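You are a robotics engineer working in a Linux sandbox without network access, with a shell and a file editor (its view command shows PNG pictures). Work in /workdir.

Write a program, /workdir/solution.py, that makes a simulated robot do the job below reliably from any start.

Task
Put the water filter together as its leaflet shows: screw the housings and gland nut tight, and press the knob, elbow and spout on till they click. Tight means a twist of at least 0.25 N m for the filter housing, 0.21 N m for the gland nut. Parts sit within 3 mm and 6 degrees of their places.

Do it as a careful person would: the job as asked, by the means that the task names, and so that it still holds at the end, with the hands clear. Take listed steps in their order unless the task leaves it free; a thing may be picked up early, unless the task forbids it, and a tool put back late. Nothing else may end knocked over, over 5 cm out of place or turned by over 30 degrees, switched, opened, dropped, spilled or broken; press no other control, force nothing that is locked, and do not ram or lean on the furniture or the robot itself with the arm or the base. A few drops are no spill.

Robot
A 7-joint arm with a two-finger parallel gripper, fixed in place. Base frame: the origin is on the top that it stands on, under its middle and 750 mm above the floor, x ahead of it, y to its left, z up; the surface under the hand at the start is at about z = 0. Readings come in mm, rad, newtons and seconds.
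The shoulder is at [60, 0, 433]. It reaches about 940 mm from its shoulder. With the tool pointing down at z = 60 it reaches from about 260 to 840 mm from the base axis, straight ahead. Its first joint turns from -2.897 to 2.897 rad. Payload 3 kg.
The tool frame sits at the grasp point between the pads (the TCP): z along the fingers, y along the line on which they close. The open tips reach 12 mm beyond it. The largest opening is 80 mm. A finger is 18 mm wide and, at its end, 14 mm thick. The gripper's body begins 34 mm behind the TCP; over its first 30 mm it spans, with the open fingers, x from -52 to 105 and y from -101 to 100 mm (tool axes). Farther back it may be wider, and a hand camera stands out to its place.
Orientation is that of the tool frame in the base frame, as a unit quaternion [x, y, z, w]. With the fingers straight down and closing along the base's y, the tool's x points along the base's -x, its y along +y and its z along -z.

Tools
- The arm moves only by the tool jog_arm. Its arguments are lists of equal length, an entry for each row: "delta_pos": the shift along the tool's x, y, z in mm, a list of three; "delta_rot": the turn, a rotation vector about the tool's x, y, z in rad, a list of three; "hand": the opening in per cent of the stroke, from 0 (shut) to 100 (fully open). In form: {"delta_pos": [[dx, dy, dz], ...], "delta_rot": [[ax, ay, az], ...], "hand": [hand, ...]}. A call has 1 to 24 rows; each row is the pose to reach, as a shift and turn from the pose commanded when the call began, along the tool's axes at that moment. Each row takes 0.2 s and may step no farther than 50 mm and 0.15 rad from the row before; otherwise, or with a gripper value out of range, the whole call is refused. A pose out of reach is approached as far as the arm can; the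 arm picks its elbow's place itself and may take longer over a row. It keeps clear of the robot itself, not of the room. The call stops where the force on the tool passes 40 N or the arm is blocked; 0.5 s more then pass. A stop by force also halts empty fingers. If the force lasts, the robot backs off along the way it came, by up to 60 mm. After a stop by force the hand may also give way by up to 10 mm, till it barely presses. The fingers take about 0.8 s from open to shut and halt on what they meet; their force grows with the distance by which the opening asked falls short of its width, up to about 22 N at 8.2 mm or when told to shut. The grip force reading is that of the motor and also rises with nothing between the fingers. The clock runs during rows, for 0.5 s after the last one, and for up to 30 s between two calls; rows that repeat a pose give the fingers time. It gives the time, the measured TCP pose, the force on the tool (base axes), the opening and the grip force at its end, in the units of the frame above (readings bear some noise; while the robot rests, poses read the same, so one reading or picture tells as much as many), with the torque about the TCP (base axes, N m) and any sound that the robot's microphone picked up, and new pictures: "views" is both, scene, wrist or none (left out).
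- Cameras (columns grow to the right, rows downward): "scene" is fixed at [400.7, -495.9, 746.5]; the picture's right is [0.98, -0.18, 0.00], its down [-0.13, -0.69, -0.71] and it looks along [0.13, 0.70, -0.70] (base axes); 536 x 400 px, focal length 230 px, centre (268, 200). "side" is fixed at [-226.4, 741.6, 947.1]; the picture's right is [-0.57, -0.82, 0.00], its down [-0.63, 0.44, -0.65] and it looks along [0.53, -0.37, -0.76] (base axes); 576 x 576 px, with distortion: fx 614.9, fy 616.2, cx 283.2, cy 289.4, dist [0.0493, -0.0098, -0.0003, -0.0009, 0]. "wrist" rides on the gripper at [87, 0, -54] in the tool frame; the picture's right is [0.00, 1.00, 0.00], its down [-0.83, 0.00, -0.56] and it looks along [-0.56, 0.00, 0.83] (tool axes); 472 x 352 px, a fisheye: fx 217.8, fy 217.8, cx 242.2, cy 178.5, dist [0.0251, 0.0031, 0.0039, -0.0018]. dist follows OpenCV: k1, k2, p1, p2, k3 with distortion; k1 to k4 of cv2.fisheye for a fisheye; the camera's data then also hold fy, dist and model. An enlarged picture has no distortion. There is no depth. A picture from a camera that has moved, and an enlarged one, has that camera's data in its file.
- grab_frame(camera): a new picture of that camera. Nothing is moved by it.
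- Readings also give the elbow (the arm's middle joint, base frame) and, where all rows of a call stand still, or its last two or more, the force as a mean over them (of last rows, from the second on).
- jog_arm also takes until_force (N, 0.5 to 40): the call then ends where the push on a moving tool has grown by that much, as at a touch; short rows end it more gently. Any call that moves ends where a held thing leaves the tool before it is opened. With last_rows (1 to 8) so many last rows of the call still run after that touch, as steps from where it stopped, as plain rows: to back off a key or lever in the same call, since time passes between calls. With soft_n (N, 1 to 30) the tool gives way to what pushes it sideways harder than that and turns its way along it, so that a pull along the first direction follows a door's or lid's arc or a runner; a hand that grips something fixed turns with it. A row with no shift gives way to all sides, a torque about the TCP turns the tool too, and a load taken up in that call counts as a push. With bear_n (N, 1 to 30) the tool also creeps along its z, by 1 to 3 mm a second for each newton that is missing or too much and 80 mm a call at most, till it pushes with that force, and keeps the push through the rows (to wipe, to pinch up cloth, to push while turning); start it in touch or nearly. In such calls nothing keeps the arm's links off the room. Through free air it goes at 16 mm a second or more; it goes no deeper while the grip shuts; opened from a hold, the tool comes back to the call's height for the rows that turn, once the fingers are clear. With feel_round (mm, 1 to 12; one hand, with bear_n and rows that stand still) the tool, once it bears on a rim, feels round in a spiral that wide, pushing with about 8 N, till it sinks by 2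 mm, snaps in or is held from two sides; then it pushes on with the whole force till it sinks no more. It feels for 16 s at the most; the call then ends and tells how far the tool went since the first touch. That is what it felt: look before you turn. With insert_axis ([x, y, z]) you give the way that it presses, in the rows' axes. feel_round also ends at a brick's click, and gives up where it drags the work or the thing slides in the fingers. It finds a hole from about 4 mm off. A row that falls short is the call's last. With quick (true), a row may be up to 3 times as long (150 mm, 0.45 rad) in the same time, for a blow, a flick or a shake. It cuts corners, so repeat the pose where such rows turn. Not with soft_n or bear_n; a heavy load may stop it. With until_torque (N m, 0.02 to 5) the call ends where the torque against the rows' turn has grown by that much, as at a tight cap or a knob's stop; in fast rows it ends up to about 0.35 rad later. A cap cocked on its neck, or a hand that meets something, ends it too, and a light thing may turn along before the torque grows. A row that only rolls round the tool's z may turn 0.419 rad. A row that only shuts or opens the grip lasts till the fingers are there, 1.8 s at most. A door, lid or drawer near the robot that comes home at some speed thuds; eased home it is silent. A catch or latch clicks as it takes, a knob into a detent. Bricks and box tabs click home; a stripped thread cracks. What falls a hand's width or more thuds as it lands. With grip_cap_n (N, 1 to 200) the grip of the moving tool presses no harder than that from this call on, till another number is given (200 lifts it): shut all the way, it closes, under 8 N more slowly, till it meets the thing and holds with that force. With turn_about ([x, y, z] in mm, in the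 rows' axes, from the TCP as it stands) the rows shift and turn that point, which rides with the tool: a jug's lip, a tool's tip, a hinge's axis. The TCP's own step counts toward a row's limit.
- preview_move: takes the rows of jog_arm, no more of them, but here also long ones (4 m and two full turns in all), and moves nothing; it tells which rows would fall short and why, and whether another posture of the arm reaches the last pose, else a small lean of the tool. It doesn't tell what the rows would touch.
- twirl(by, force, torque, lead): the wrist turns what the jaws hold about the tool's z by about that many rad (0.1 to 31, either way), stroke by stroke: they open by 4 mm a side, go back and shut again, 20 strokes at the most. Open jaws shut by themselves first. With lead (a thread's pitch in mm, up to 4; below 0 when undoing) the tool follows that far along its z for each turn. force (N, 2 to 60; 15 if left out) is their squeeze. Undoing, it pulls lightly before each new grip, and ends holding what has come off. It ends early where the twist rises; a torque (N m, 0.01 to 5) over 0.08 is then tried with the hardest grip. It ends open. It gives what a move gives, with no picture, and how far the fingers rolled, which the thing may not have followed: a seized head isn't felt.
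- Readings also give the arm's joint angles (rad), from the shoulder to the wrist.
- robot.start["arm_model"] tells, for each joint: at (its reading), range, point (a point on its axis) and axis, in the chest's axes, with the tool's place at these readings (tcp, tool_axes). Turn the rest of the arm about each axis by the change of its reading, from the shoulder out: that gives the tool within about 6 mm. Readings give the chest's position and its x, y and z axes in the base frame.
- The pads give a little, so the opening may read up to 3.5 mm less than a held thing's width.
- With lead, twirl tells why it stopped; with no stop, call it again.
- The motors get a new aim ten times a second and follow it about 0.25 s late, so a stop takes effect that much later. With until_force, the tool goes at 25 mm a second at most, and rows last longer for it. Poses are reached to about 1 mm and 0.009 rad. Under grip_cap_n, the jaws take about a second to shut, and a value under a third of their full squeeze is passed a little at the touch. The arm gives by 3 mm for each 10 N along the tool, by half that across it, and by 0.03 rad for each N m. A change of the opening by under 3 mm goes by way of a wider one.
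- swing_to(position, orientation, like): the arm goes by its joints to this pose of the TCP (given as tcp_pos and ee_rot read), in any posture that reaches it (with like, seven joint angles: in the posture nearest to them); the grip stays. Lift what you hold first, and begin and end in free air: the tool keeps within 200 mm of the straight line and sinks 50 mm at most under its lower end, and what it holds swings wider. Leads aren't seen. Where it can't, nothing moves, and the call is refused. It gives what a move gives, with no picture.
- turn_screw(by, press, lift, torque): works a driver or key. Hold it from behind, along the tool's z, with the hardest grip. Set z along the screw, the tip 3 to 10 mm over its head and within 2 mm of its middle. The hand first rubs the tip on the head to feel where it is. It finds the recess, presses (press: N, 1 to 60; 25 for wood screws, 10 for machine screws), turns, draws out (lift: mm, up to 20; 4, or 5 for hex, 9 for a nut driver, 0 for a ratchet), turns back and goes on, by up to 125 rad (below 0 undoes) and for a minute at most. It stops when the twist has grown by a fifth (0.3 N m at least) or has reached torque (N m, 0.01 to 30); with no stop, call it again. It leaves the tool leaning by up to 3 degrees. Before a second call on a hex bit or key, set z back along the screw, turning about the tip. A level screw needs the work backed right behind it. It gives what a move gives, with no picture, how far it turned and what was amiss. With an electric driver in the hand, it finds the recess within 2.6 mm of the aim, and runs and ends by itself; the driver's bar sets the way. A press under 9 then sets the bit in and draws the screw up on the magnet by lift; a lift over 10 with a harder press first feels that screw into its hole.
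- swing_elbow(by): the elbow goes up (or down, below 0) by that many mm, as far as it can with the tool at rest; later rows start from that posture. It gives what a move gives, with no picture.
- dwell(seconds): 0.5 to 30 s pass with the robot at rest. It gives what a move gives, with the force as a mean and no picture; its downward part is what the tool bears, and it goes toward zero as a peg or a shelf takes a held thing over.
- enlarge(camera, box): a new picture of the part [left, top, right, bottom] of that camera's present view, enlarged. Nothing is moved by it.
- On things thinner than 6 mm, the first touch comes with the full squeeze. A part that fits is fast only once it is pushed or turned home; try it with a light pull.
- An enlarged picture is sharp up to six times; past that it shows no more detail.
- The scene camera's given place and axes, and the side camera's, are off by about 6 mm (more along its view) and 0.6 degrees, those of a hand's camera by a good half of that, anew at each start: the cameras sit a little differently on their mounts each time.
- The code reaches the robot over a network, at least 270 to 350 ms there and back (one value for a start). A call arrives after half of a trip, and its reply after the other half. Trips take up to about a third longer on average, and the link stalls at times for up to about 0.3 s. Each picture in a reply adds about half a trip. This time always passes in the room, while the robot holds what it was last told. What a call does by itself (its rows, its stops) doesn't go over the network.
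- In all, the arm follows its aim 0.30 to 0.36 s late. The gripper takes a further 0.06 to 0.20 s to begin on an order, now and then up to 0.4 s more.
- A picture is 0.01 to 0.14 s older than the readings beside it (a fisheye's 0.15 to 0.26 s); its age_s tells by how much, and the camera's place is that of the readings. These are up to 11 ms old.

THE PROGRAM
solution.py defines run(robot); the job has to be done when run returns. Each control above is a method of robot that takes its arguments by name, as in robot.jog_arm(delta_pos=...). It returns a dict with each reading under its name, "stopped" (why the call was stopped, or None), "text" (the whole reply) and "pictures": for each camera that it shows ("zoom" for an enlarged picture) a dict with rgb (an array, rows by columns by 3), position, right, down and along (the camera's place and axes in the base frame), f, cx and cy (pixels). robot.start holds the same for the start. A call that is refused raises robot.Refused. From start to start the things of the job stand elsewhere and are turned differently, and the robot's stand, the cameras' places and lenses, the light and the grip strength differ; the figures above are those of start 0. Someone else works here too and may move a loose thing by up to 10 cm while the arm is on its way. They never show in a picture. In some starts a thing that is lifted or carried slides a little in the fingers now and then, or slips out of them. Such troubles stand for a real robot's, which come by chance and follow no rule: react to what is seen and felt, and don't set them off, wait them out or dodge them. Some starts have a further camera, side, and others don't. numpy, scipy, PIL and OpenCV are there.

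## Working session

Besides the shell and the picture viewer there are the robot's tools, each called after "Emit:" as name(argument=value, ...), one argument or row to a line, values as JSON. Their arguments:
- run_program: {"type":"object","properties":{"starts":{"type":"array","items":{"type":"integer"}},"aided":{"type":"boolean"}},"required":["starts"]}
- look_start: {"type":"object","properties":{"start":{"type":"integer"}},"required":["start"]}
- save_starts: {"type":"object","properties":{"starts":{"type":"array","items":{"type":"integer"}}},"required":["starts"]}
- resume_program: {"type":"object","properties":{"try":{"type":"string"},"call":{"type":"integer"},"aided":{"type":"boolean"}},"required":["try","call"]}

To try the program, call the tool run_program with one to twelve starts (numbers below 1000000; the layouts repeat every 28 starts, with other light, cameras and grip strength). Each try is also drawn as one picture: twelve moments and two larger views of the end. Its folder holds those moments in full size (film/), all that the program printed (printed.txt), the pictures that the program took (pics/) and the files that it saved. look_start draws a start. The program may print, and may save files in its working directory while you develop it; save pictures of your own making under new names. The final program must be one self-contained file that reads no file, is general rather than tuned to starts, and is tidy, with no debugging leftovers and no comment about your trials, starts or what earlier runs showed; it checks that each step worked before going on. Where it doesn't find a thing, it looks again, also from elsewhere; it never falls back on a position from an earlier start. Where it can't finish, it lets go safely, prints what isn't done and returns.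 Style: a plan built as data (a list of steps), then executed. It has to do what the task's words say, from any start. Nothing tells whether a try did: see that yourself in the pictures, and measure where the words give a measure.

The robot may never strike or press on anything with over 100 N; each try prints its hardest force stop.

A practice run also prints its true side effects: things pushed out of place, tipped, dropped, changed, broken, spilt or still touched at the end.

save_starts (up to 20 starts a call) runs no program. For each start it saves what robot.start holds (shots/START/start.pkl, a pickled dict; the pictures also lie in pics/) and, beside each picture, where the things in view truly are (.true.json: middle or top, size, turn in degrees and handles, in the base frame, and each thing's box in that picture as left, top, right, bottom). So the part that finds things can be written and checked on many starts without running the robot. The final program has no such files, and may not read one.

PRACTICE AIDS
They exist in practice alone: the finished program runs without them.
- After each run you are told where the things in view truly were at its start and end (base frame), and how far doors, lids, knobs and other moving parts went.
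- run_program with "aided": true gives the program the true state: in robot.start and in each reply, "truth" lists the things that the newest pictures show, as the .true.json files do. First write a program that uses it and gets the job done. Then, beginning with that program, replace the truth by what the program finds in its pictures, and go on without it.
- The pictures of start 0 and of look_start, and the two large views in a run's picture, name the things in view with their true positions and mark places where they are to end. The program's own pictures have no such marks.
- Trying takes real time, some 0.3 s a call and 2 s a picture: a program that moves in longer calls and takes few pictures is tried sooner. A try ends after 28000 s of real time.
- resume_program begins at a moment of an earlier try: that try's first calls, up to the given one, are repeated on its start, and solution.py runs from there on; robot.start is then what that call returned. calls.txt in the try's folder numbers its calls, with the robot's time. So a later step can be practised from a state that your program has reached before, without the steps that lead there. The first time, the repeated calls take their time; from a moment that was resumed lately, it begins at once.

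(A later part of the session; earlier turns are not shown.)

```bash
cd /workdir && cat src/80_fitter* src/90_plan* dev/full.py
```

```text
# ---------------------------------------------------------------- handling the parts

IN_THE_FINGERS = (3, 0.7, 4, 0.006, 0.15, 0.006)      # how a part may sit askew, in the tool's axes
NEW_GRIP, AWKWARD = 10.0, 20.0      # what it costs to set a part down on the way, and from which cost on that is weighed


@dataclass
class Thread:
    """A screw joint, and the holds and stroke angles with which it can be turned."""
    length: float
    pitch: float
    tight: float          # N m
    holds: list
    spans: tuple


class Fitter:
    """Takes parts up and puts them on. `grip` is the tool's pose in the frame of the part that it holds."""

    def __init__(self, robot, parts):
        self.arm, self.room = Arm(robot), Room(parts)
        self.scout = Scout(self.arm, self.room)
        self.held = self.grip = self.width = None

    def goal(self, part, seat):
        carrier = getattr(self.room, seat.on)
        return Goal(up(seat.let_go, carrier.pose @ seat.pose @ part.kind.spins), seat)

    def on_the_table(self, part, rests):
        """The part in any of the resting poses, at the clearest of the places where parts have stood."""
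        spots = np.array(self.room.spots + [part.middle * (1, 1, 0)])
        space = gaps(spots[:, None] + 30 * Z, np.zeros(1), self.room.in_sight(part), 150)[:, :-1].min(-1)
        spots = spots[np.argsort(np.abs(np.linalg.norm(spots - SHOULDER * (1, 1, 0), axis=-1) - 450) / 4 - space)[:3]]
        centred = shift(-apply(rests, part.kind.middle) * (1, 1, 0)) @ rests
        return Goal((shift(spots)[:, None] @ centred).reshape(-1, 4, 4), ON_THE_TABLE)

    def upright(self, part):
        """Where the part can be stood upright."""
        if part.kind in STANDS:
            return Goal(self.room.board.pose @ STANDS[part.kind].pose @ headings(24), STANDS[part.kind])
        return self.on_the_table(part, headings(12))

    def lying(self, part):
        rests = part.kind.rests[part.kind.rests[:, 2, 2] < 0.5]
        return self.on_the_table(part, rests @ turn(Z, part.kind.symmetric * math.pi / 2))

    def prepare(self, part, seat):
        """How to take the part up, and where to: its seat, or first a place where it can be gripped better."""
        goals, solids = [self.goal(part, seat)], self.room.obstacles(part)
        choices = [choose(part, goals[0], solids, self.arm.joints)]
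        for stage in [self.upright] * (1 + (part.kind in STANDS)) + [self.lying] * int(part.pose[2, 2] < 0.7):
            if any(choice and choice.cost < AWKWARD + NEW_GRIP * len(goals) for choice in choices):
                break
            rest = stage(part)
            onward = np.min([onward_costs(part, rest.poses, goal, solids) for goal in goals], axis=0)
            goals.append(replace(rest, extra=NEW_GRIP + onward))
            choices.append(choose(part, goals[-1], solids, self.arm.joints))
        if not any(choices):
            part.score = 0.0
            raise Trouble(f"the hand cannot get at the {part.name}")
        return min(filter(None, choices), key=lambda choice: choice.cost)

    def take(self, part, seat):
        """Find the part, grip it and lift it; returns the goal that the grip was chosen for."""
        arm, scout = self.arm, self.scout
        for _ in range(6):
            scout.find(part)
            choice = self.prepare(part, seat)
            part.pose, part.on, hold = choice.pose, None, choice.hold
            arm.fingers(hold.width + ROOM_TO_OPEN)
            scout.go(choice.carry.pick.joints[-1])
            arm.jog([arm.aim])
            views = [scout.look(part.middle, 100)]
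            if not scout.blind_to(part, views[0]) and not scout.confirm(part, views):
                continue
            way = part.pose @ inverse(choice.pose) @ choice.carry.pick.poses
            if apart(way[0], choice.carry.pick.poses[0], 40) > 5:
                continue
            if arm.line(way[-1]) and self.reach(way[0]):
                views.append(scout.look(part.middle, 20 + part.kind.size))
                in_place = scout.blind_to(part, views[1]) or scout.confirm(part, views)
                if in_place and apart(part.pose @ hold.tool, way[0], 20) < 3 and self.close_on(part, hold):
                    if self.move(stride(arm.aim, way[1], 5), until_force=12) and self.move(stride(way[1], way[-1], 15)):
                        return choice.goal
            self.held, part.score = None, 0.0
            arm.fingers(hold.width + ROOM_TO_OPEN)
            arm.line(way[-1], 12)
        raise Trouble(f"the {part.name} could not be gripped")

    def reach(self, tool):
        """Bring the open fingers down round a part; it will do if their tips touch just short of the pose."""
        arm = self.arm
        return arm.line(tool, 5, until_force=5) or (apart(arm.pose, tool) < 3 and arm.line(up(0.6, arm.pose)))

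    def close_on(self, part, hold):
        """Shut the fingers, which centre the part between them; tells whether they hold it."""
        self.arm.fingers(0)
        if not -4.5 < self.arm.gap - hold.width < 2:
            return False
        off = inverse(self.arm.pose) @ part.pose @ hold.tool
        self.grip = hold.tool @ inverse(shift(off[:3, 3] * (1, 0, 1)) @ turn(Y, rotvec(off)[1]))
        self.held, self.width = part, hold.width
        return True

    def move(self, rows, **options):
        """Jog with a part in the fingers; tells whether all rows were run."""
        arm, part = self.arm, self.held
        done = arm.jog(rows, **options)
        part.pose = arm.pose @ inverse(self.grip)
        if "left the tool" in arm.stopped or arm.gap < self.width - 5:
            part.pose, part.score, self.held = up(-part.pose[2, 3], part.pose), 0.0, None
            raise Trouble(f"the {part.name} slipped out of the fingers")
        return done

    def carry(self, goal):
        """Bring the held part over one of the goal's poses, and return that pose."""
        arm, part = self.arm, self.held
        solids = self.room.obstacles(part)
        balls = np.concatenate([hand_balls(self.width), np.column_stack(
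            [apply(inverse(self.grip), part.kind.balls[:, :3]), part.kind.balls[:, 3]])])
        places = workable(goal.poses @ self.grip, goal.rise, solids, self.width, goal.extra)
        best = (np.inf, None, None)
        for tried, station in enumerate(sorted(places, key=lambda s: s.cost + 1.5 * travel(s.joints[-1], arm.joints))[:24:2]):
            rows, cost = carrying(arm.joints, station, solids, balls, self.scout.rng)
            best = min(best, (cost, rows, station), key=lambda option: option[0])
            if best[0] < station.cost + 4 + 2 * tried:
                break
        _, rows, station = best
        if station is None or not self.move(rows):
            raise Trouble(f"the {part.name} could not be carried to its place")
        return goal.poses[station.index]

    def sight(self, pose, seat):
        """From just above, see where the seat is and whether the part has slid in the fingers; returns the part's goal."""
        arm, room, part = self.arm, self.room, self.held
        hover = up(seat.entry - seat.let_go + 14, pose @ self.grip)
        self.move(stride(arm.aim, hover, 12) + [hover])
        view, others = self.scout.look(part.pose[:3, 3], 150), room.in_sight(part)
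        seen = fit(part.kind, part.pose, [view], others, IN_THE_FINGERS, 8, arm.pose)
        seen = fit(part.kind, seen, [view], others, IN_THE_FINGERS, 3, arm.pose)
        gain = score(part.kind, seen, [view], others) - score(part.kind, part.pose, [view], others)
        if gain > 0 and apart(seen, part.pose, 15) > 2.5:
            part.pose, self.grip = seen, inverse(seen) @ arm.pose
        if seat.on:
            carrier = getattr(room, seat.on)
            pose = inverse(carrier.pose) @ pose
            room.locate(carrier, [view])
            pose = carrier.pose @ pose
        return pose

    def lower(self, pose, seat):
        """Lower the held part to a pose, feeling for the way in if it stays on a rim; tells whether it is there."""
        arm, tool = self.arm, pose @ self.grip
        end = up(-1 if seat.let_go else -3, tool)
        self.move(stride(arm.aim, up(seat.entry - seat.let_go + 9, tool), 4))
        for force, feel in ((4, False), (8, False), (5, True), (5, True)):
            if feel:
                self.move([arm.aim], bear_n=8, feel_round=4, insert_axis=(-Z @ arm.aim[:3, :3]).tolist())
                end = up(end[2, 3] - arm.aim[2, 3], arm.aim)
            if arm.pose[2, 3] - tool[2, 3] > 2.8 and not self.clicked():
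                self.move(stride(arm.aim, end, 2.5), until_force=force)
            if arm.pose[2, 3] - tool[2, 3] <= 2.8 or self.clicked():
                return True
        return False

    def click(self):
        """Press the held part down till it clicks; tells whether it has."""
        for force in (6, 10, 16, None):
            self.move([self.arm.aim])
            if self.clicked() or not force:
                return self.clicked()
            self.move(stride(self.arm.aim, up(-2 - force / 3, self.arm.aim), 1), until_force=force)

    def clicked(self):
        latch = [sound for sound in self.arm.sounds if any(word in sound for word in ("snap", "click", "pop"))]
        return bool(latch) and "pop" not in latch[-1].split()[-1]

    def let_go(self, rise):
        self.arm.fingers(self.width + ROOM_TO_OPEN)
        self.held = None
        self.arm.line(up(rise, self.arm.aim), 12, rest=1)

    def set_down(self, goal, clicks=False):
        """Carry the held part to the goal, put it on and let go."""
        part, seat = self.held, goal.seat
        pose = self.carry(goal)
        for _ in range(3):
            pose = self.sight(pose, seat)
            self.arm.sounds.clear()
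            if self.lower(pose, seat) and (not clicks or self.click()):
                self.let_go(goal.rise)
                part.pose, part.score, part.on = pose, 1.0, getattr(self.room, seat.on, None)
                return
            self.move(stride(self.arm.aim, up(seat.entry + 6 - self.arm.aim[2, 3] + (pose @ self.grip)[2, 3], self.arm.aim), 4))
        raise Trouble(f"the {part.name} would not go on")

    def sits(self, part, place):
        """Whether the part's pose, as last seen, is the given one."""
        ends = np.outer((0, 2), part.kind.middle)
        return np.linalg.norm(apply(part.pose, ends) - apply(place, ends), axis=-1).max() < 3

    def put_on(self, part, seat, thread=None, clicks=False):
        """Put a part on its seat; one that screws on is left at the start of its thread."""
        room, scout = self.room, self.scout
        for _ in range(6):
            goal = self.take(part, seat)
            self.set_down(goal, clicks and goal.seat is seat)
            if goal.seat is seat:
                break
        else:
            raise Trouble(f"no grip on the {part.name} suits its seat")
        part.on, view = None, scout.look(part.middle, 150)
        room.locate(room.base, [view])
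        part.pose = place = up(thread.length if thread else 0, room.base.pose @ seat.pose)
        if not clicks and not (scout.confirm(part, [view]) and self.sits(part, place)):
            if not (scout.look_around(part, 35 + part.kind.size) and self.sits(part, place)):
                raise Trouble(f"the {part.name} does not sit as it should")
        part.pose, part.on = place, room.base

    def screw_on(self, part, seat, thread):
        """Put a part on its thread unless it is there, and turn it clockwise, stroke by stroke, till it is tight."""
        arm, room = self.arm, self.room
        if part.on is not room.base:
            self.put_on(part, seat, thread)
        strokes = choose_strokes(thread, room.base.pose @ seat.pose, room.obstacles(part), arm.joints)
        if not strokes:
            raise Trouble(f"there is no room to turn the {part.name}")
        hold, station, span = strokes
        opening, start = hold.width + 9, inverse(room.base.pose @ seat.pose) @ station.poses[6]
        height, twists, turned, looked = (inverse(room.base.pose @ seat.pose) @ part.pose)[2, 3], [], 0.0, 0.0
        arm.fingers(opening)
        self.scout.go(station.joints[-1])
        if not self.reach(up(height, station.poses[6])):
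            raise Trouble(f"the fingers met something beside the {part.name}")
        while not is_tight(twists, thread):
            if turned > math.tau * (thread.length / thread.pitch + 1.5):
                raise Trouble(f"the {part.name} does not get tight")
            dragged = np.linalg.norm(arm.force[:2]) > 3 and turned > looked + 1.4
            if dragged:
                arm.fingers(opening)
                room.locate(room.base, [self.scout.look(part.middle, 90)])
                looked = turned
            begin = part.pose @ start
            rows = [arm.aim] * (not dragged) + stride(arm.aim, begin) + [begin] * 3
            arm.jog(rows, [opening] * (len(rows) - 1) + [0])
            turned += self.stroke(begin, part.pose[:3, 3], span, thread, twists)
            part.pose = up(max(height - turned * thread.pitch / math.tau, 0), room.base.pose @ seat.pose)
        part.pose = room.base.pose @ seat.pose
        arm.fingers(opening)
        arm.line(up(LIFT, arm.aim), 12, rest=1)
        room.locate(room.base, [self.scout.look(part.middle, 150)])

    def stroke(self, begin, axis, span, thread, twists):
        """Turn on from a pose; where the twist rises, in small steps with a reading after each. Returns the angle."""
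        arm, angle, wary = self.arm, 0.0, 2 * (max(twists[-2:], default=0) > 0.15)
        while angle < span - 0.02 and not is_tight(twists, thread):
            end = min(angle + 0.05, span) if wary else span
            angles = np.linspace(angle, end, math.ceil((end - angle) / 0.075) + 1)[1:]
            rows = up(-0.6 - angles * thread.pitch / math.tau, about(axis, turn(Z, -angles)) @ begin)
            if wary:
                arm.jog([rows[-1]] * 2)
            done = wary or arm.jog(rows, until_torque=thread.tight + 0.1)
            if not done and "torque" not in arm.stopped:
                return angle + 0.1
            angle = end if done else max(-rotvec(arm.aim @ inverse(begin))[2], angle)
            twists.append(arm.moment[2])
            wary = 3 if not done or twists[-1] > 0.15 else max(wary - 1, 0)
        return angle


def is_tight(twists, thread):
    """Whether the twist is well over the mark, or has stayed over it while the fingers slip."""
    firm = len(twists) >= 2 and min(twists[-2:]) > 1.8 * thread.tight
    return firm or (len(twists) >= 12 and np.median(twists[-12:]) > 1.1 * thread.tight)


# ---------------------------------------------------------------- the plan

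@dataclass
class Step:
    text: str
    action: object
    part: str
    kind: Kind
    seat: Seat
    options: dict = field(default_factory=dict)


def on_base(at, foot, entry, let_go=0.0, facing=0.0):
    """A seat on the base, from the heights of the part's foot: at the end, at the first touch, and when it is let go."""
    return Seat("base", shift(*at, foot) @ turn(Z, facing * DEG), entry - foot, max(let_go - foot, 0))


HOUSING_THREAD = Thread(9.5, 3.0, 0.25, holds(54.6, 104, (0,)), (3.0, 1.6, 0.8))
NUT_THREAD = Thread(4.4, 1.45, 0.21, holds(30.6, 12, (0, 12, 20, 28, 36)), (1.0, 0.7, 0.45, 0.25))
CARTRIDGES = [("white", "pale"), ("black", "black"), ("orange", "orange")]      # from the inlet end

PLAN = (
    [Step("lay it over its boss", Fitter.put_on, f"seal ring {k + 1}", RING, on_base(at, 32, 64, 36))
     for k, at in enumerate(BOSSES)]
    + [Step("stand it on its pin", Fitter.put_on, f"{name} cartridge", cartridge(colour), on_base(at, 48.5, 64))
       for (name, colour), at in zip(CARTRIDGES, BOSSES)]
    + [Step("screw it tight", Fitter.screw_on, f"filter housing {k + 1}", HOUSING, on_base(at, 35.8, 133.5, 45.3),
            {"thread": HOUSING_THREAD}) for k, at in enumerate(BOSSES)]
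    + [Step("stand it in the valve", Fitter.put_on, "valve spindle", SPINDLE, on_base(VALVE, 32, 50.5)),
       Step("screw it tight", Fitter.screw_on, "gland nut", NUT, on_base(VALVE, 39, 76, 43.4), {"thread": NUT_THREAD}),
       Step("press it on", Fitter.put_on, "valve knob", KNOB, on_base(VALVE, 64, 76), {"clicks": True}),
       Step("press it in", Fitter.put_on, "inlet elbow", ELBOW, on_base(INLET, 32, 48, facing=180), {"clicks": True}),
       Step("press it in", Fitter.put_on, "swivel spout", SPOUT, on_base(OUTLET, 32, 50.5, facing=-90), {"clicks": True})])
TRIES = 4


def free_the_hand(fitter):
    """Set down what is held, and lift the hand clear."""
    arm = fitter.arm
    try:
        if fitter.held:
            fitter.set_down(fitter.upright(fitter.held))
    except Trouble:
        if fitter.held:
            fitter.held.score = 0.0
            arm.line(up(-fitter.held.pose[2, 3], arm.aim), 4, until_force=4)
            fitter.let_go(LIFT)
    if arm.gap < STROKE - 2:
        arm.fingers(arm.gap + ROOM_TO_OPEN)
    arm.line(up(max(190 - arm.aim[2, 3], 0), arm.aim), 12)


def carry_out(fitter, step, part):
    for tries_left in reversed(range(TRIES)):
        try:
            return step.action(fitter, part, step.seat, **step.options)
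        except (Trouble, fitter.arm.robot.Refused) as trouble:
            print(f"{step.part}: {trouble}")
            free_the_hand(fitter)
            if not tries_left:
                raise


def run(robot):
    parts = [Thing(step.part, step.kind) for step in PLAN]
    fitter, done = Fitter(robot, parts), 0
    try:
        fitter.scout.take_stock()
        for step, part in zip(PLAN, parts):
            carry_out(fitter, step, part)
            done += 1
        free_the_hand(fitter)
    except (Trouble, robot.Refused) as trouble:
        print(f"Stopped: {trouble}")
    for step in PLAN[done:]:
        print(f"Not done: {step.part}, {step.text}")


# ======== DEV: hooks round the real program
def S(T): return 'None' if T is None else f'({T[0,3]:.1f},{T[1,3]:.1f},{T[2,3]:.1f} y{heading(T[:3,0])/DEG:.0f} t{between(T[:3,2],Z)/DEG:.1f})'
DEV = {}
def truth_error(th, pose=None):
    pose = th.pose if pose is None else pose
    T = DEV['r'].truth
    if pose is None or not T: return '?'
    c = apply(pose, (8.5, 0, 20) if th.kind is ELBOW else (32.4, 0, 76) if th.kind is SPOUT else th.kind.middle)
    ts = [t for t in T if th.name.rstrip(' 123') in t['name']]
    if not ts: return '?'
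    t = min(ts, key=lambda t: np.linalg.norm(c - t['centre'])); return f"err {(c - t['centre']).round(1).tolist()} tilt {t['tilt']}"
def hook(cls, name, after=None, before=None):
    old = getattr(cls, name)
    def new(self, *a, **k):
        state = before(self, *a, **k) if before else None
        t0 = time.process_time(); out = old(self, *a, **k)
        if after: after(self, out, state, time.process_time() - t0, *a, **k)
        return out
    setattr(cls, name, new)
def keep(self, v, state, dt, *a):
    f = DEV['f']
    with open('looks.pkl', 'ab') as o:
        pickle.dump(dict(n=DEV['r'].n, png=cv2.imencode('.png', v.rgb)[1], f=v.f, centre=v.centre, tool=v.tool, pose=f.arm.pose, gap=f.arm.gap, joints=f.arm.joints, lens=(v.lens.mount, v.lens.white),
                         things=[(t.name, t.pose, t.score, t.on and t.on.name) for t in f.room.things], held=f.held and f.held.name, grip=f.grip, truth=DEV['r'].truth, step=DEV.get('step'), spots=f.room.spots), o)
hook(Scout, 'shoot', keep)
def lean_of(h): return round(math.degrees(math.acos(np.clip(-h.tool[2, 2], -1, 1))))
hook(Fitter, 'prepare', lambda s, c, _, dt, p, seat: log(f'PREP {p.name} at {S(p.pose)} {truth_error(p)} cost {c.cost:.0f} lean {lean_of(c.hold)} w{c.hold.width} to {c.goal.seat.on or "table"} cpu {dt:.0f}'))
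hook(Scout, 'confirm', lambda s, ok, p0, dt, th, v: log(f'CONF #{DEV["r"].n} {th.name} {ok} s{th.score:.2f} moved {np.linalg.norm(th.middle - p0):.1f} {S(th.pose)} {truth_error(th)}'), lambda s, th, v: th.middle)
hook(Room, 'search', lambda s, ok, _, dt, th, v, *a: log(f'SRCH #{DEV["r"].n} {th.name} {ok} s{th.score:.2f} {S(th.pose)} {truth_error(th)} views {len(v)} cpu {dt:.1f}'))
hook(Room, 'locate', lambda s, o, p0, dt, th, v: log(f'LOCA #{DEV["r"].n} {th.name} s{th.score:.2f} by {(th.pose[:2, 3] - p0[:2, 3]).round(1)} {(heading(th.pose[:3, 0]) - heading(p0[:3, 0])) / DEG:.2f} riders ' + ' '.join(truth_error(p)[4:-7] for p in s.parts if p.on is th and p.kind is RING)), lambda s, th, v: th.pose)
hook(Fitter, 'stroke', lambda s, a, _, dt, b, ax, sp, th, tw: (DEV.update(turned=DEV.get('turned', 0) + a), is_tight(tw, th) and (log(f'TIGHT after {DEV.pop("turned") / math.tau:.2f} turns, twists {np.round(tw[-14:], 2).tolist()}'))))
hook(Fitter, 'close_on', lambda s, ok, _, dt, p, h: log(f'GRIP {p.name} {ok} gap {s.arm.gap} of {h.width} force {DEV["r"].last["grasp_force"]}'))
def after_sight(s, pose, st, dt, *a):
    d = st[0] @ inverse(s.grip); d = inverse(s.grip) @ st[0]; p = s.held
    foot = apply(inverse(s.grip), (0, 0, 0)) - apply(inverse(st[0]), (0, 0, 0))
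    log(f'SIGHT #{DEV["r"].n} {p.name} foot moved {foot.round(1)} turned {(rotvec(d) / DEG).round(1)} {truth_error(p)} (before {truth_error(p, s.arm.pose @ inverse(st[0]))}) base moved {(s.room.base.pose[:2, 3] - st[1][:2, 3]).round(1)} goal {S(pose)}')
hook(Fitter, 'sight', after_sight, lambda s, *a: (s.grip, s.room.base.pose))
hook(Fitter, 'lower', lambda s, ok, _, dt, pose, seat: log(f'LOWER {s.held.name} {ok} dz {s.held.pose[2, 3] - pose[2, 3]:.1f} {truth_error(s.held)}'))
_strokes = choose_strokes
def choose_strokes(*a):
    s = _strokes(*a); log('STROKES', s and (lean_of(s[0]), round(s[1].cost), s[2])); return s
_carry_out = carry_out
def carry_out(fitter, step, part):
    DEV['step'] = step.part; log(f'STEP {step.part} #{DEV["r"].n} t{DEV["r"].last["time_s"]:.0f} cpu {time.process_time():.0f}'); return _carry_out(fitter, step, part)
hook(Fitter, '__init__', lambda s, *a: DEV.update(f=s))
def watch_truth(self, out, st, dt, reply):
    T, f = reply.get('truth'), DEV.get('f')
    if not T or not f: return
    T = [t for t in T if not any(k in t['name'] for k in ('base', 'leaflet', 'board'))]
    old = DEV.setdefault('T', [dict(t) for t in T])
    if len(old) == len(T):
        for o, t in zip(old, T):
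            near = np.linalg.norm(np.array(t['centre']) - f.arm.pose[:3, 3]) < 130 and DEV.get('step', '').rstrip(' 123') in t['name']
            if np.linalg.norm(np.array(o['centre']) - t['centre']) > 2.5 or near:
                if not near: log(f'MOVED #{DEV["r"].n} {t["name"]} {o["centre"]} -> {t["centre"]} tilt {t["tilt"]} tcp {f.arm.pose[:3, 3].round()}')
                o.update(t)
hook(Arm, 'read', watch_truth)
_print = print
def print(*a, **k):
    if 'file' in k: return _print(*a, **k)
    log('PRINT', *a); _print(*a)
_run = run
def run(robot):
    DEV['r'] = r = Proxy(robot)
    try: _run(r)
    except Exception: log('CRASH', traceback.format_exc()); _print('CRASH')
    log(f'END t{r.last["time_s"]:.0f} cpu {time.process_time():.0f}')
    b = DEV['f'].room.base.pose
    for t in r.truth or []: log('FINAL', t['name'], apply(inverse(b), t['centre']).round(1), t['tilt'], round(t['yaw'] - heading(b[:3, 0]) / DEG) % 360)
```

```bash
cd /workdir && cat tmp/t14.py; ls runs | tail -12; grep -h LOWER runs/031_*/out.txt | awk '{print $2,$3,$4,$5,$6,$7,$8}' | sed 's/ [123] / /' | sort | awk '{k=$1" "$2; a[k]=a[k]" "$3":"$5} END{for(k in a) print k, a[k]}' | sed 's/True://g' | cut -c1-300; grep -h "GRIP seal ring 1 True" runs/03*/out.txt runs/029*/out.txt | cut -c1-80; cat dev/logproxy.py
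```

```text
# in-hand hypotheses against truth
import sys; sys.path.insert(0,'dev')
from data import *
SLID=(1e-3,1e-3,3,1e-5,1e-5,1e-5); ASKEW=(.5,.3,.5,1e-5,.1,1e-5)
R={}
for f in sorted(sum((glob.glob(f'runs/{r}_*/looks.pkl') for r in sys.argv[1:]),[])):
    run,start=f.split('/')[1].split('_start'); 
    for n,d in looks(run,start).items():
        if not d['held'] or not d['truth']: continue
        room,by=state(d); p=by[d['held']]; v=view_of(d); o=room.in_sight(p); k=p.kind; T=d['pose']
        def err(pose):
            c=apply(pose,(8.5,0,20) if k is ELBOW else (32.4,0,76) if k is SPOUT else k.middle)
            t=min((t for t in d['truth'] if p.name.rstrip(' 123') in t['name']),key=lambda t:np.linalg.norm(c-t['centre'])); return c-t['centre'],t['tilt']
        sc=lambda q:score(k,q,[v],o,T[:3,1])
        s0=max(sc(p.pose),sc(fit(k,p.pose,[v],o,(.1,.1,.1,1e-5,1e-5,1e-5),1.5)))
        s1,p1=max(((sc(q),q) for q in (fit(k,up(-z,p.pose),[v],o,SLID,3) for z in (1,5,9,13,17))),key=lambda a:a[0])
        b=p1 if s1>s0*1.3 else p.pose
        s2,p2=max(((sc(q),q) for q in (fit(k,T@turn(Y,a*DEG)@inverse(T)@b,[v],o,ASKEW,3,T) for a in (-6,-3,0,3,6))),key=lambda a:a[0])
        e0,tilt=err(p.pose); dz=p1[2,3]-p.pose[2,3]; rot=rotvec(inverse(T)@p2@inverse(b)@T)[1]/DEG
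        R.setdefault(p.name.rstrip(' 123'),[]).append((f'{run}/{start}#{n}',e0[2],tilt,s0,dz,s1/s0,rot,s2/max(s0,s1)))
for name,rows in R.items():
    quiet=[r for r in rows if abs(r[1])<1.9 and r[2]%90<2]; a=np.array([r[3:] for r in quiet])
    if len(a): print(name,len(a),'s0',a[:,0].min().round(2),a[:,0].mean().round(2),'dz',a[:,1].min().round(1),a[:,1].max().round(1),'gain',a[:,2].max().round(2),'rot',a[:,3].min().round(1),a[:,3].max().round(1),'gain',a[:,4].max().round(2))
    for r in rows:
        if (r not in quiet and abs(r[1])>2) or (abs(r[4])>2.5 and r[5]>1.1) or (abs(r[6])>1.5 and r[7]>1.15): print('     %s slid %.1f tilt %d s0 %.2f | dz %.1f gain %.2f | rot %.1f gain %.2f'%r)
029_start27
029_start3
029_start9
030_start9
031_start0
031_start10
031_start12
031_start16
031_start24
031_start3
031_start4
031_start9
swivel spout  False:12.6 False:15.4 -3.0 -3.0 -3.0 -3.5 -6.0
seal ring  -0.2 -0.3 -0.4 -0.4 -0.5 -0.6 -0.6 -0.6 -0.7 -0.7 -0.7 -0.7 -0.8 -0.8 -0.9 -0.9 -1.1 -1.2 -1.2 -1.3 -1.3 -2.0 -2.3 1.7
valve spindle  -0.5 -1.3 -1.4 -2.3
orange cartridge  -0.4 -0.4 -0.4 -0.5 -0.6 -0.7 -0.8 -0.8
inlet elbow  0.0 0.3 0.3 1.1 1.4
gland nut  0.3 0.4 2.8
valve knob  False:15.8 False:19.6 False:19.8 0.8 0.9
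black cartridge  -0.1 -0.2 -0.2 -0.3 -0.4 -0.5 -0.7 -0.7
white cartridge  -0.4 -0.4 -0.5 -0.8 0.5 1.9 2.3 2.5 2.6
filter housing  -0.0 -0.1 -0.1 -0.1 -0.2 -0.2 -0.2 -0.3 -0.3 -0.3 -0.4 -0.5 -0.6 -0.6 -0.7 -0.9 0.0 0.0 0.2 0.2 0.2 1.6
GRIP seal ring 1 True gap 53.6 of 55 force 21.9
GRIP seal ring 1 True gap 53.1 of 55 force 39.2
GRIP seal ring 1 True gap 53.6 of 55 force 32.9
GRIP seal ring 1 True gap 54.0 of 55 force 23.7
GRIP seal ring 1 True gap 53.4 of 55 force 43.1
GRIP seal ring 1 True gap 53.3 of 55 force 20.6
GRIP seal ring 1 True gap 53.8 of 55 force 26.5
GRIP seal ring 1 True gap 53.5 of 55 force 40.1
GRIP seal ring 1 True gap 54.0 of 55 force 32.7
GRIP seal ring 1 True gap 53.8 of 55 force 28.6
GRIP seal ring 1 True gap 53.9 of 55 force 21.0
GRIP seal ring 1 True gap 53.6 of 55 force 40.7


# ======== DEV: logging proxy
import pickle, sys, time, traceback
np.set_printoptions(precision=2, suppress=True, linewidth=220)
OUT = None
def log(*a):
    global OUT
    if OUT is None: OUT = open('out.txt', 'w')
    print(*a, file=OUT); OUT.flush()
KEYS = ('time_s','tcp_pos','ee_rot','wrist_force','moment','finger_gap','grasp_force','joint angles','elbow','chest position','chest axes')
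class Proxy:
    def __init__(s, robot):
        s._r = robot; s.start = robot.start; s.Refused = robot.Refused; s.n = 0; s.truth = robot.start.get('truth'); s.last = robot.start
    def __getattr__(s, name):
        fn = getattr(s._r, name)
        def call(**kw):
            short = {k: (np.round(v, 2).tolist() if isinstance(v, (list, float)) else v) for k, v in kw.items() if k not in ('delta_pos', 'delta_rot', 'hand', 'orientation', 'like')}
            if 'hand' in kw: short = dict(n=len(kw['hand']), d=np.round(kw['delta_pos'][-1], 1).tolist(), r=np.round(kw['delta_rot'][-1], 3).tolist(), h=round(kw['hand'][-1] * .8, 1), **short)
            s.n += 1
            try: r = fn(**kw)
            except s.Refused as e:
                log(f'  #{s.n} {name} {short} REFUSED {e}'); raise
            if 'truth' in r: s.truth = r['truth']
            if 'tcp_pos' in r:
                s.last = r
                extra = [l[:150] for l in r['text'].split('\n') if l.split(':')[0] not in KEYS + ('mean force',) and 'joints allow a turn' not in l and not l.startswith('stopped')]
                st = str(r['stopped'] or '').replace('the force on the tool changed by as much as was asked', 'TOUCH').replace("; the commanded pose now lies on the row's line, as far along as the tool got", '').replace('stopped in ', '')
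                f = lambda v: ','.join('%g' % x for x in v)
                log(f"  #{s.n} {name[:5]} {' '.join(f'{k}={f(v) if isinstance(v, list) else v}' for k, v in short.items() if k != 'position')} > t{r['time_s']:.0f} p {f(r['tcp_pos'])} F {f(r['wrist_force'])} M {f(r['moment'])} g {r['finger_gap']} q {f(np.round(r['joint angles'], 2))}", st, extra or '')
            elif 'heard' in r.get('text', ''): log('  pic', [l for l in r['text'].split('\n') if 'heard' in l])
            return r
        return call
```

```bash
cd /workdir && cat dev/data.py tmp/t7.py tmp/t13.py; cat lg.sh
```

```text
import sys,glob,pickle,json,time
sys.path[:0]=['/workdir/tmp','/workdir/dev','/workdir']
import numpy as np, cv2
from mont import mont
from layouts import things
np.set_printoptions(precision=2,suppress=True,linewidth=200)
def survey(n):
    return pickle.load(open(sorted(glob.glob(f'/workdir/runs/*_start{n}/survey.pkl'))[-1],'rb'))
from s import *
def views_of(d, tags=('inner','outer')):
    lens=Lens(CAMERA.copy(),np.ones(3,np.float32)); V=[]
    for v in d['views']:
        if v['tag'] in tags: w=View(v['pic'],lens,80); w.tag=v['tag']; V.append(w)
    return lens,V
def draw(view,items,others=[],scale=2,crop=None):
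    im=cv2.resize(view.rgb,None,fx=scale,fy=scale,interpolation=cv2.INTER_CUBIC)
    for kind,pose in items:
        P=view.samples(kind.outline,pose)[0][view.visible(kind.outline,pose,others)]
        for u in (view.project(P)[0]+.5)*scale: im[int(u[1]):int(u[1])+2,int(u[0]):int(u[0])+2]=(255,0,255)
    if crop:
        u=((view.project(apply(items[0][1],items[0][0].middle))[0]+.5)*scale).astype(int); im=np.pad(im,((crop,crop),(crop,crop),(0,0))); u=np.clip(u,0,472*scale)
        im=im[u[1]:u[1]+2*crop,u[0]:u[0]+2*crop]
    return im
def show(T): return f'({T[0,3]:.1f},{T[1,3]:.1f},{T[2,3]:.1f}) yaw {heading(T[:3,0])/DEG:.1f} tilt {between(T[:3,2],Z)/DEG:.0f}'
def kit():
    return [Thing('ring',RING) for _ in range(3)]+[Thing('housing',HOUSING) for _ in range(3)]+[Thing(c,cartridge(k)) for c,k in (('orange','orange'),('black','black'),('white','pale'))]+[Thing(n,k) for n,k in (('spout',SPOUT),('knob',KNOB),('spindle',SPINDLE),('elbow',ELBOW),('nut',NUT))]
def centre(th,pose):
    c={'elbow':(8.5,0,20),'spout':(32.4,0,76)}.get(th.name,th.kind.middle); return apply(pose,c)
def error(th,pose,known):
    if pose is None: return 999,None
    c=centre(th,pose); t=min((t for t in known if th.name in t['name']),key=lambda t:np.linalg.norm(c-t['centre'])); return np.linalg.norm(c-t['centre']),t
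def residuals(kind,pairs,others=[]):
    """median outward offsets per solid and sort of edge; pairs=(view,pose)"""
    o=kind.outline; idx=np.concatenate([[k]*len(edge_samples(s)) for k,s in enumerate(kind.shape)]); R={}
    for v,pose in pairs:
        seen=v.visible(o,pose,others)
        if not seen.any(): continue
        P,N,_,border=v.samples(o,pose); off,st,px=v.edges(P[seen],N[seen],2.0)
        ax=np.array([kind.shape[k].pose[:3,2] for k in idx]); top=(o.second*ax).sum(-1)
        for k,t,fl,b,x,s_ in zip(idx[seen],top[seen],o.flank[seen],border[seen],off,st):
            R.setdefault((int(k),'flank' if fl and not t else ('top' if t>0 else 'bot' if t<0 else 'side')+('' if b else '-in')),[]).append((x,s_))
    for k in sorted({k for k,_ in R}):
        s=kind.shape[k]; print(f'  {k} r{s.half[0]:.1f} z{s.pose[2,3]-s.half[2]:.1f}..{s.pose[2,3]+s.half[2]:.1f}',' | '.join(f'{w} n{len(v)} {np.median([a[0] for a in v]):+.2f}~{np.median(np.abs(np.array(v)[:,0]-np.median(np.array(v)[:,0]))):.2f} s{np.median([a[1] for a in v]):.2f}' for (kk,w),v in sorted(R.items()) if kk==k))
def load(path):
    d=pickle.load(open(path,'rb')); lens=Lens(*d['lens']); V=[]
    for p in d['pics']:
        C=p['tool']@CAMERA; V.append(View(dict(rgb=p['rgb'],f=p['f'],cx=p['centre'][0]+.5,cy=p['centre'][1]+.5,position=C[:3,3],right=C[:3,0],down=C[:3,1],along=C[:3,2]),lens,p['gap']))
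    room=Room(kit())
    for th,(nm,p,s) in zip(room.things,d['things']): th.pose,th.score=p,s
    return d,lens,V,room
def looks(run,start):
    out=[]
    with open(glob.glob(f'/workdir/runs/*{run}_start{start}/looks.pkl')[0],'rb') as f:
        while True:
            try: out.append(pickle.load(f))
            except EOFError: return {d['n']:d for d in out}
def view_of(d,lens=None):
    C=d['tool']@CAMERA
    return View(dict(rgb=cv2.imdecode(d['png'],1),f=d['f'],cx=d['centre'][0]+.5,cy=d['centre'][1]+.5,position=C[:3,3],right=C[:3,0],down=C[:3,1],along=C[:3,2]),lens or Lens(*d['lens']),d['gap'])
def state(d):
    parts=[Thing(s.part,s.kind) for s in PLAN]; room=Room(parts); by={t.name:t for t in room.things}
    for nm,p,s,on in d['things']: by[nm].pose,by[nm].score,by[nm].on=p,s,by.get(on)
    room.spots=d['spots']; return room,by
# offline feasibility: plan every step on true poses
import sys; sys.path.insert(0,'/workdir/dev')
from data import *
BASES={0:(265,260,-90),1:(290,215,0),3:(410,-215,180),8:(265,110,-90),12:(265,360,-90),24:(265,-40,-90),11:(266,-110,-135),16:(441,67,-135)}
for n in (2,7,10,13,15,20,21,27): BASES[n]=(230,-145,-135)
for n in (4,5,6,18,22,25): BASES[n]=(301,-74,-135)
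for n in (23,26): BASES[n]=(230,-145,-135)
for n in (9,14,17,19): BASES[n]=(265,60,-90)
def room_of(n):
    parts=[Thing(s.part,s.kind) for s in PLAN]
    f=Fitter.__new__(Fitter); f.room=room=Room(parts); f.arm=type('A',(),{})(); f.arm.joints=np.array([0,*LOOKOUTS[0]])
    fs=sorted(glob.glob(f'/workdir/runs/*_start{n}/room.pkl')); seen=None
    if fs: seen={nm:p for nm,p,_ in pickle.load(open(fs[-1],'rb'))['things']}
    elif n<12: seen=dict(pickle.load(open(f'/workdir/tmp/room{n}.pkl','rb'))[1])
    T=things(n); b=[t for t in T if 'base' in t['name']]
    x,y,a=BASES.get(n) or (*b[0]['centre'][:2],b[0]['yaw']); room.base.pose=shift(x,y,0)@turn(Z,a*DEG)
    R=[t for t in T if 'ring' in t['name']]; c=np.mean([t['centre'] for t in R],0); room.board.pose=shift(c[0],c[1],0)@turn(Z,R[0]['yaw']*DEG)@shift(0,82,0)
    l=[t for t in T if 'leaf' in t['name']]; room.leaflet.pose=shift(*l[0]['centre'][:2],0)@turn(Z,l[0]['yaw']*DEG) if l else room.base.pose@shift(0,280,0)
    for p in parts:
        t=[t for t in T if p.name.rstrip(' 123') in t['name']][0]; T.remove(t); c=np.array(t['centre'])
        if 'spout' in p.name: p.pose=room.board.pose@HOLDERS[SPOUT][0]; continue
        key=p.name.split()[-1]
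        if t['tilt'] and abs(c[2]%10-8)>.6 and 'knob' not in key and seen and seen.get(key) is not None and np.linalg.norm(apply(seen[key],p.kind.middle)-c)<8: p.pose=seen[key]; continue
        Rm=turn(Z,t['yaw']*DEG)@turn(X,90*DEG if t['tilt']>60 else 0); p.pose=shift(c)@Rm@shift(-p.kind.middle)
        if t['tilt'] and abs(t['tilt']-90)>4: p.pose=up(3,p.pose)
    room.spots=[p.middle*(1,1,0) for p in parts if abs(p.pose[2,3])<3]
    return f,parts
import os; ONLY=os.environ.get('ONLY')
def lean(h): return round(math.degrees(math.asin(np.linalg.norm(h.tool[:2,2]))))
if __name__=='__main__':
  for n in map(int,sys.argv[1:]):
    f,parts=room_of(n); line=f'{n}: '; t0=time.time()
    for step,p in zip(PLAN,parts):
        if ONLY and ONLY not in p.name:
            if 'spout' not in p.name: p.pose=f.room.base.pose@step.seat.pose
            continue
        line+=p.name.replace(' cartridge','').rstrip(' 123').split()[-1][:3]
        for _ in range(4):
            try: ch=f.prepare(p,step.seat); goal=ch.goal
            except Trouble: line+=' FAIL'; break
            line+=f' {ch.cost:.0f}'+(f'/{lean(ch.hold)}' if lean(ch.hold) else '')
            pl=workable(goal.poses@ch.hold.tool,goal.rise,f.room.obstacles(p),ch.hold.width,goal.extra)[0]; f.arm.joints=pl.joints[-1]; p.pose=goal.poses[pl.index]; line+=f'w{ch.hold.width:.0f}'*('elb' in p.name)
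            if goal.seat is step.seat: break
            line+='>'
        p.pose=f.room.base.pose@step.seat.pose
        if 'thread' in step.options:
            s=choose_strokes(step.options['thread'],p.pose,f.room.obstacles(p),f.arm.joints); line+=f' [{s[2]}/{lean(s[0])} {s[1].cost:.0f}]' if s else ' [FAIL]'
        line+=' '
    print(line,f'{time.time()-t0:.0f}s',flush=True)
import sys; sys.path.insert(0,'/workdir/tmp'); sys.path.insert(0,'/workdir/dev')
from t8 import *
f,step,p=upto(1,'elbow'); room=f.room
L=looks('025',1) if False else None
print(show(room.leaflet.pose))
for q in room.parts[:12]: q.on=room.base
b0=room.base.pose
for th in (0,-8,-16,-24):
  for dx,dy in ((0,0),(0,20),(0,38),(20,0),(38,0),(27,27),(27,-27)):
    room.move(room.base,shift(dx,dy,0)@b0@turn(Z,th*DEG)); wall=WALL.moved(b0)
    solids=[TABLE,wall]+room.solids(p); goal=f.goal(p,step.seat); out=[]
    for h in p.kind.holds:
        pl=workable(goal.poses@h.tool,goal.rise,solids,h.width)
        if pl: out.append(f'{lean(h)}w{h.width}:{pl[0].cost:.0f}')
    print(th,dx,dy,goal.poses[0,:2,3].round(),out)
#!/bin/bash
# lg.sh RUN START [from-regex] [to-regex] ; A=1 shows the calls too
f=$(ls -d /workdir/runs/*$1_start$2)/out.txt
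sed -n "/${3:-.}/,/${4:-ZZZZ}/p" $f | if [ -z "$A" ]; then grep -v '^  '; else cat; fi | sed 's/filter //;s/seal //;s/cartridge/cart/;s/valve //;s/swivel //;s/inlet //;s/gland //;s/, /,/g;s/until_//;s/r=0,0,0 //;s/-0,/0,/g' | cut -c1-${W:-190}
```

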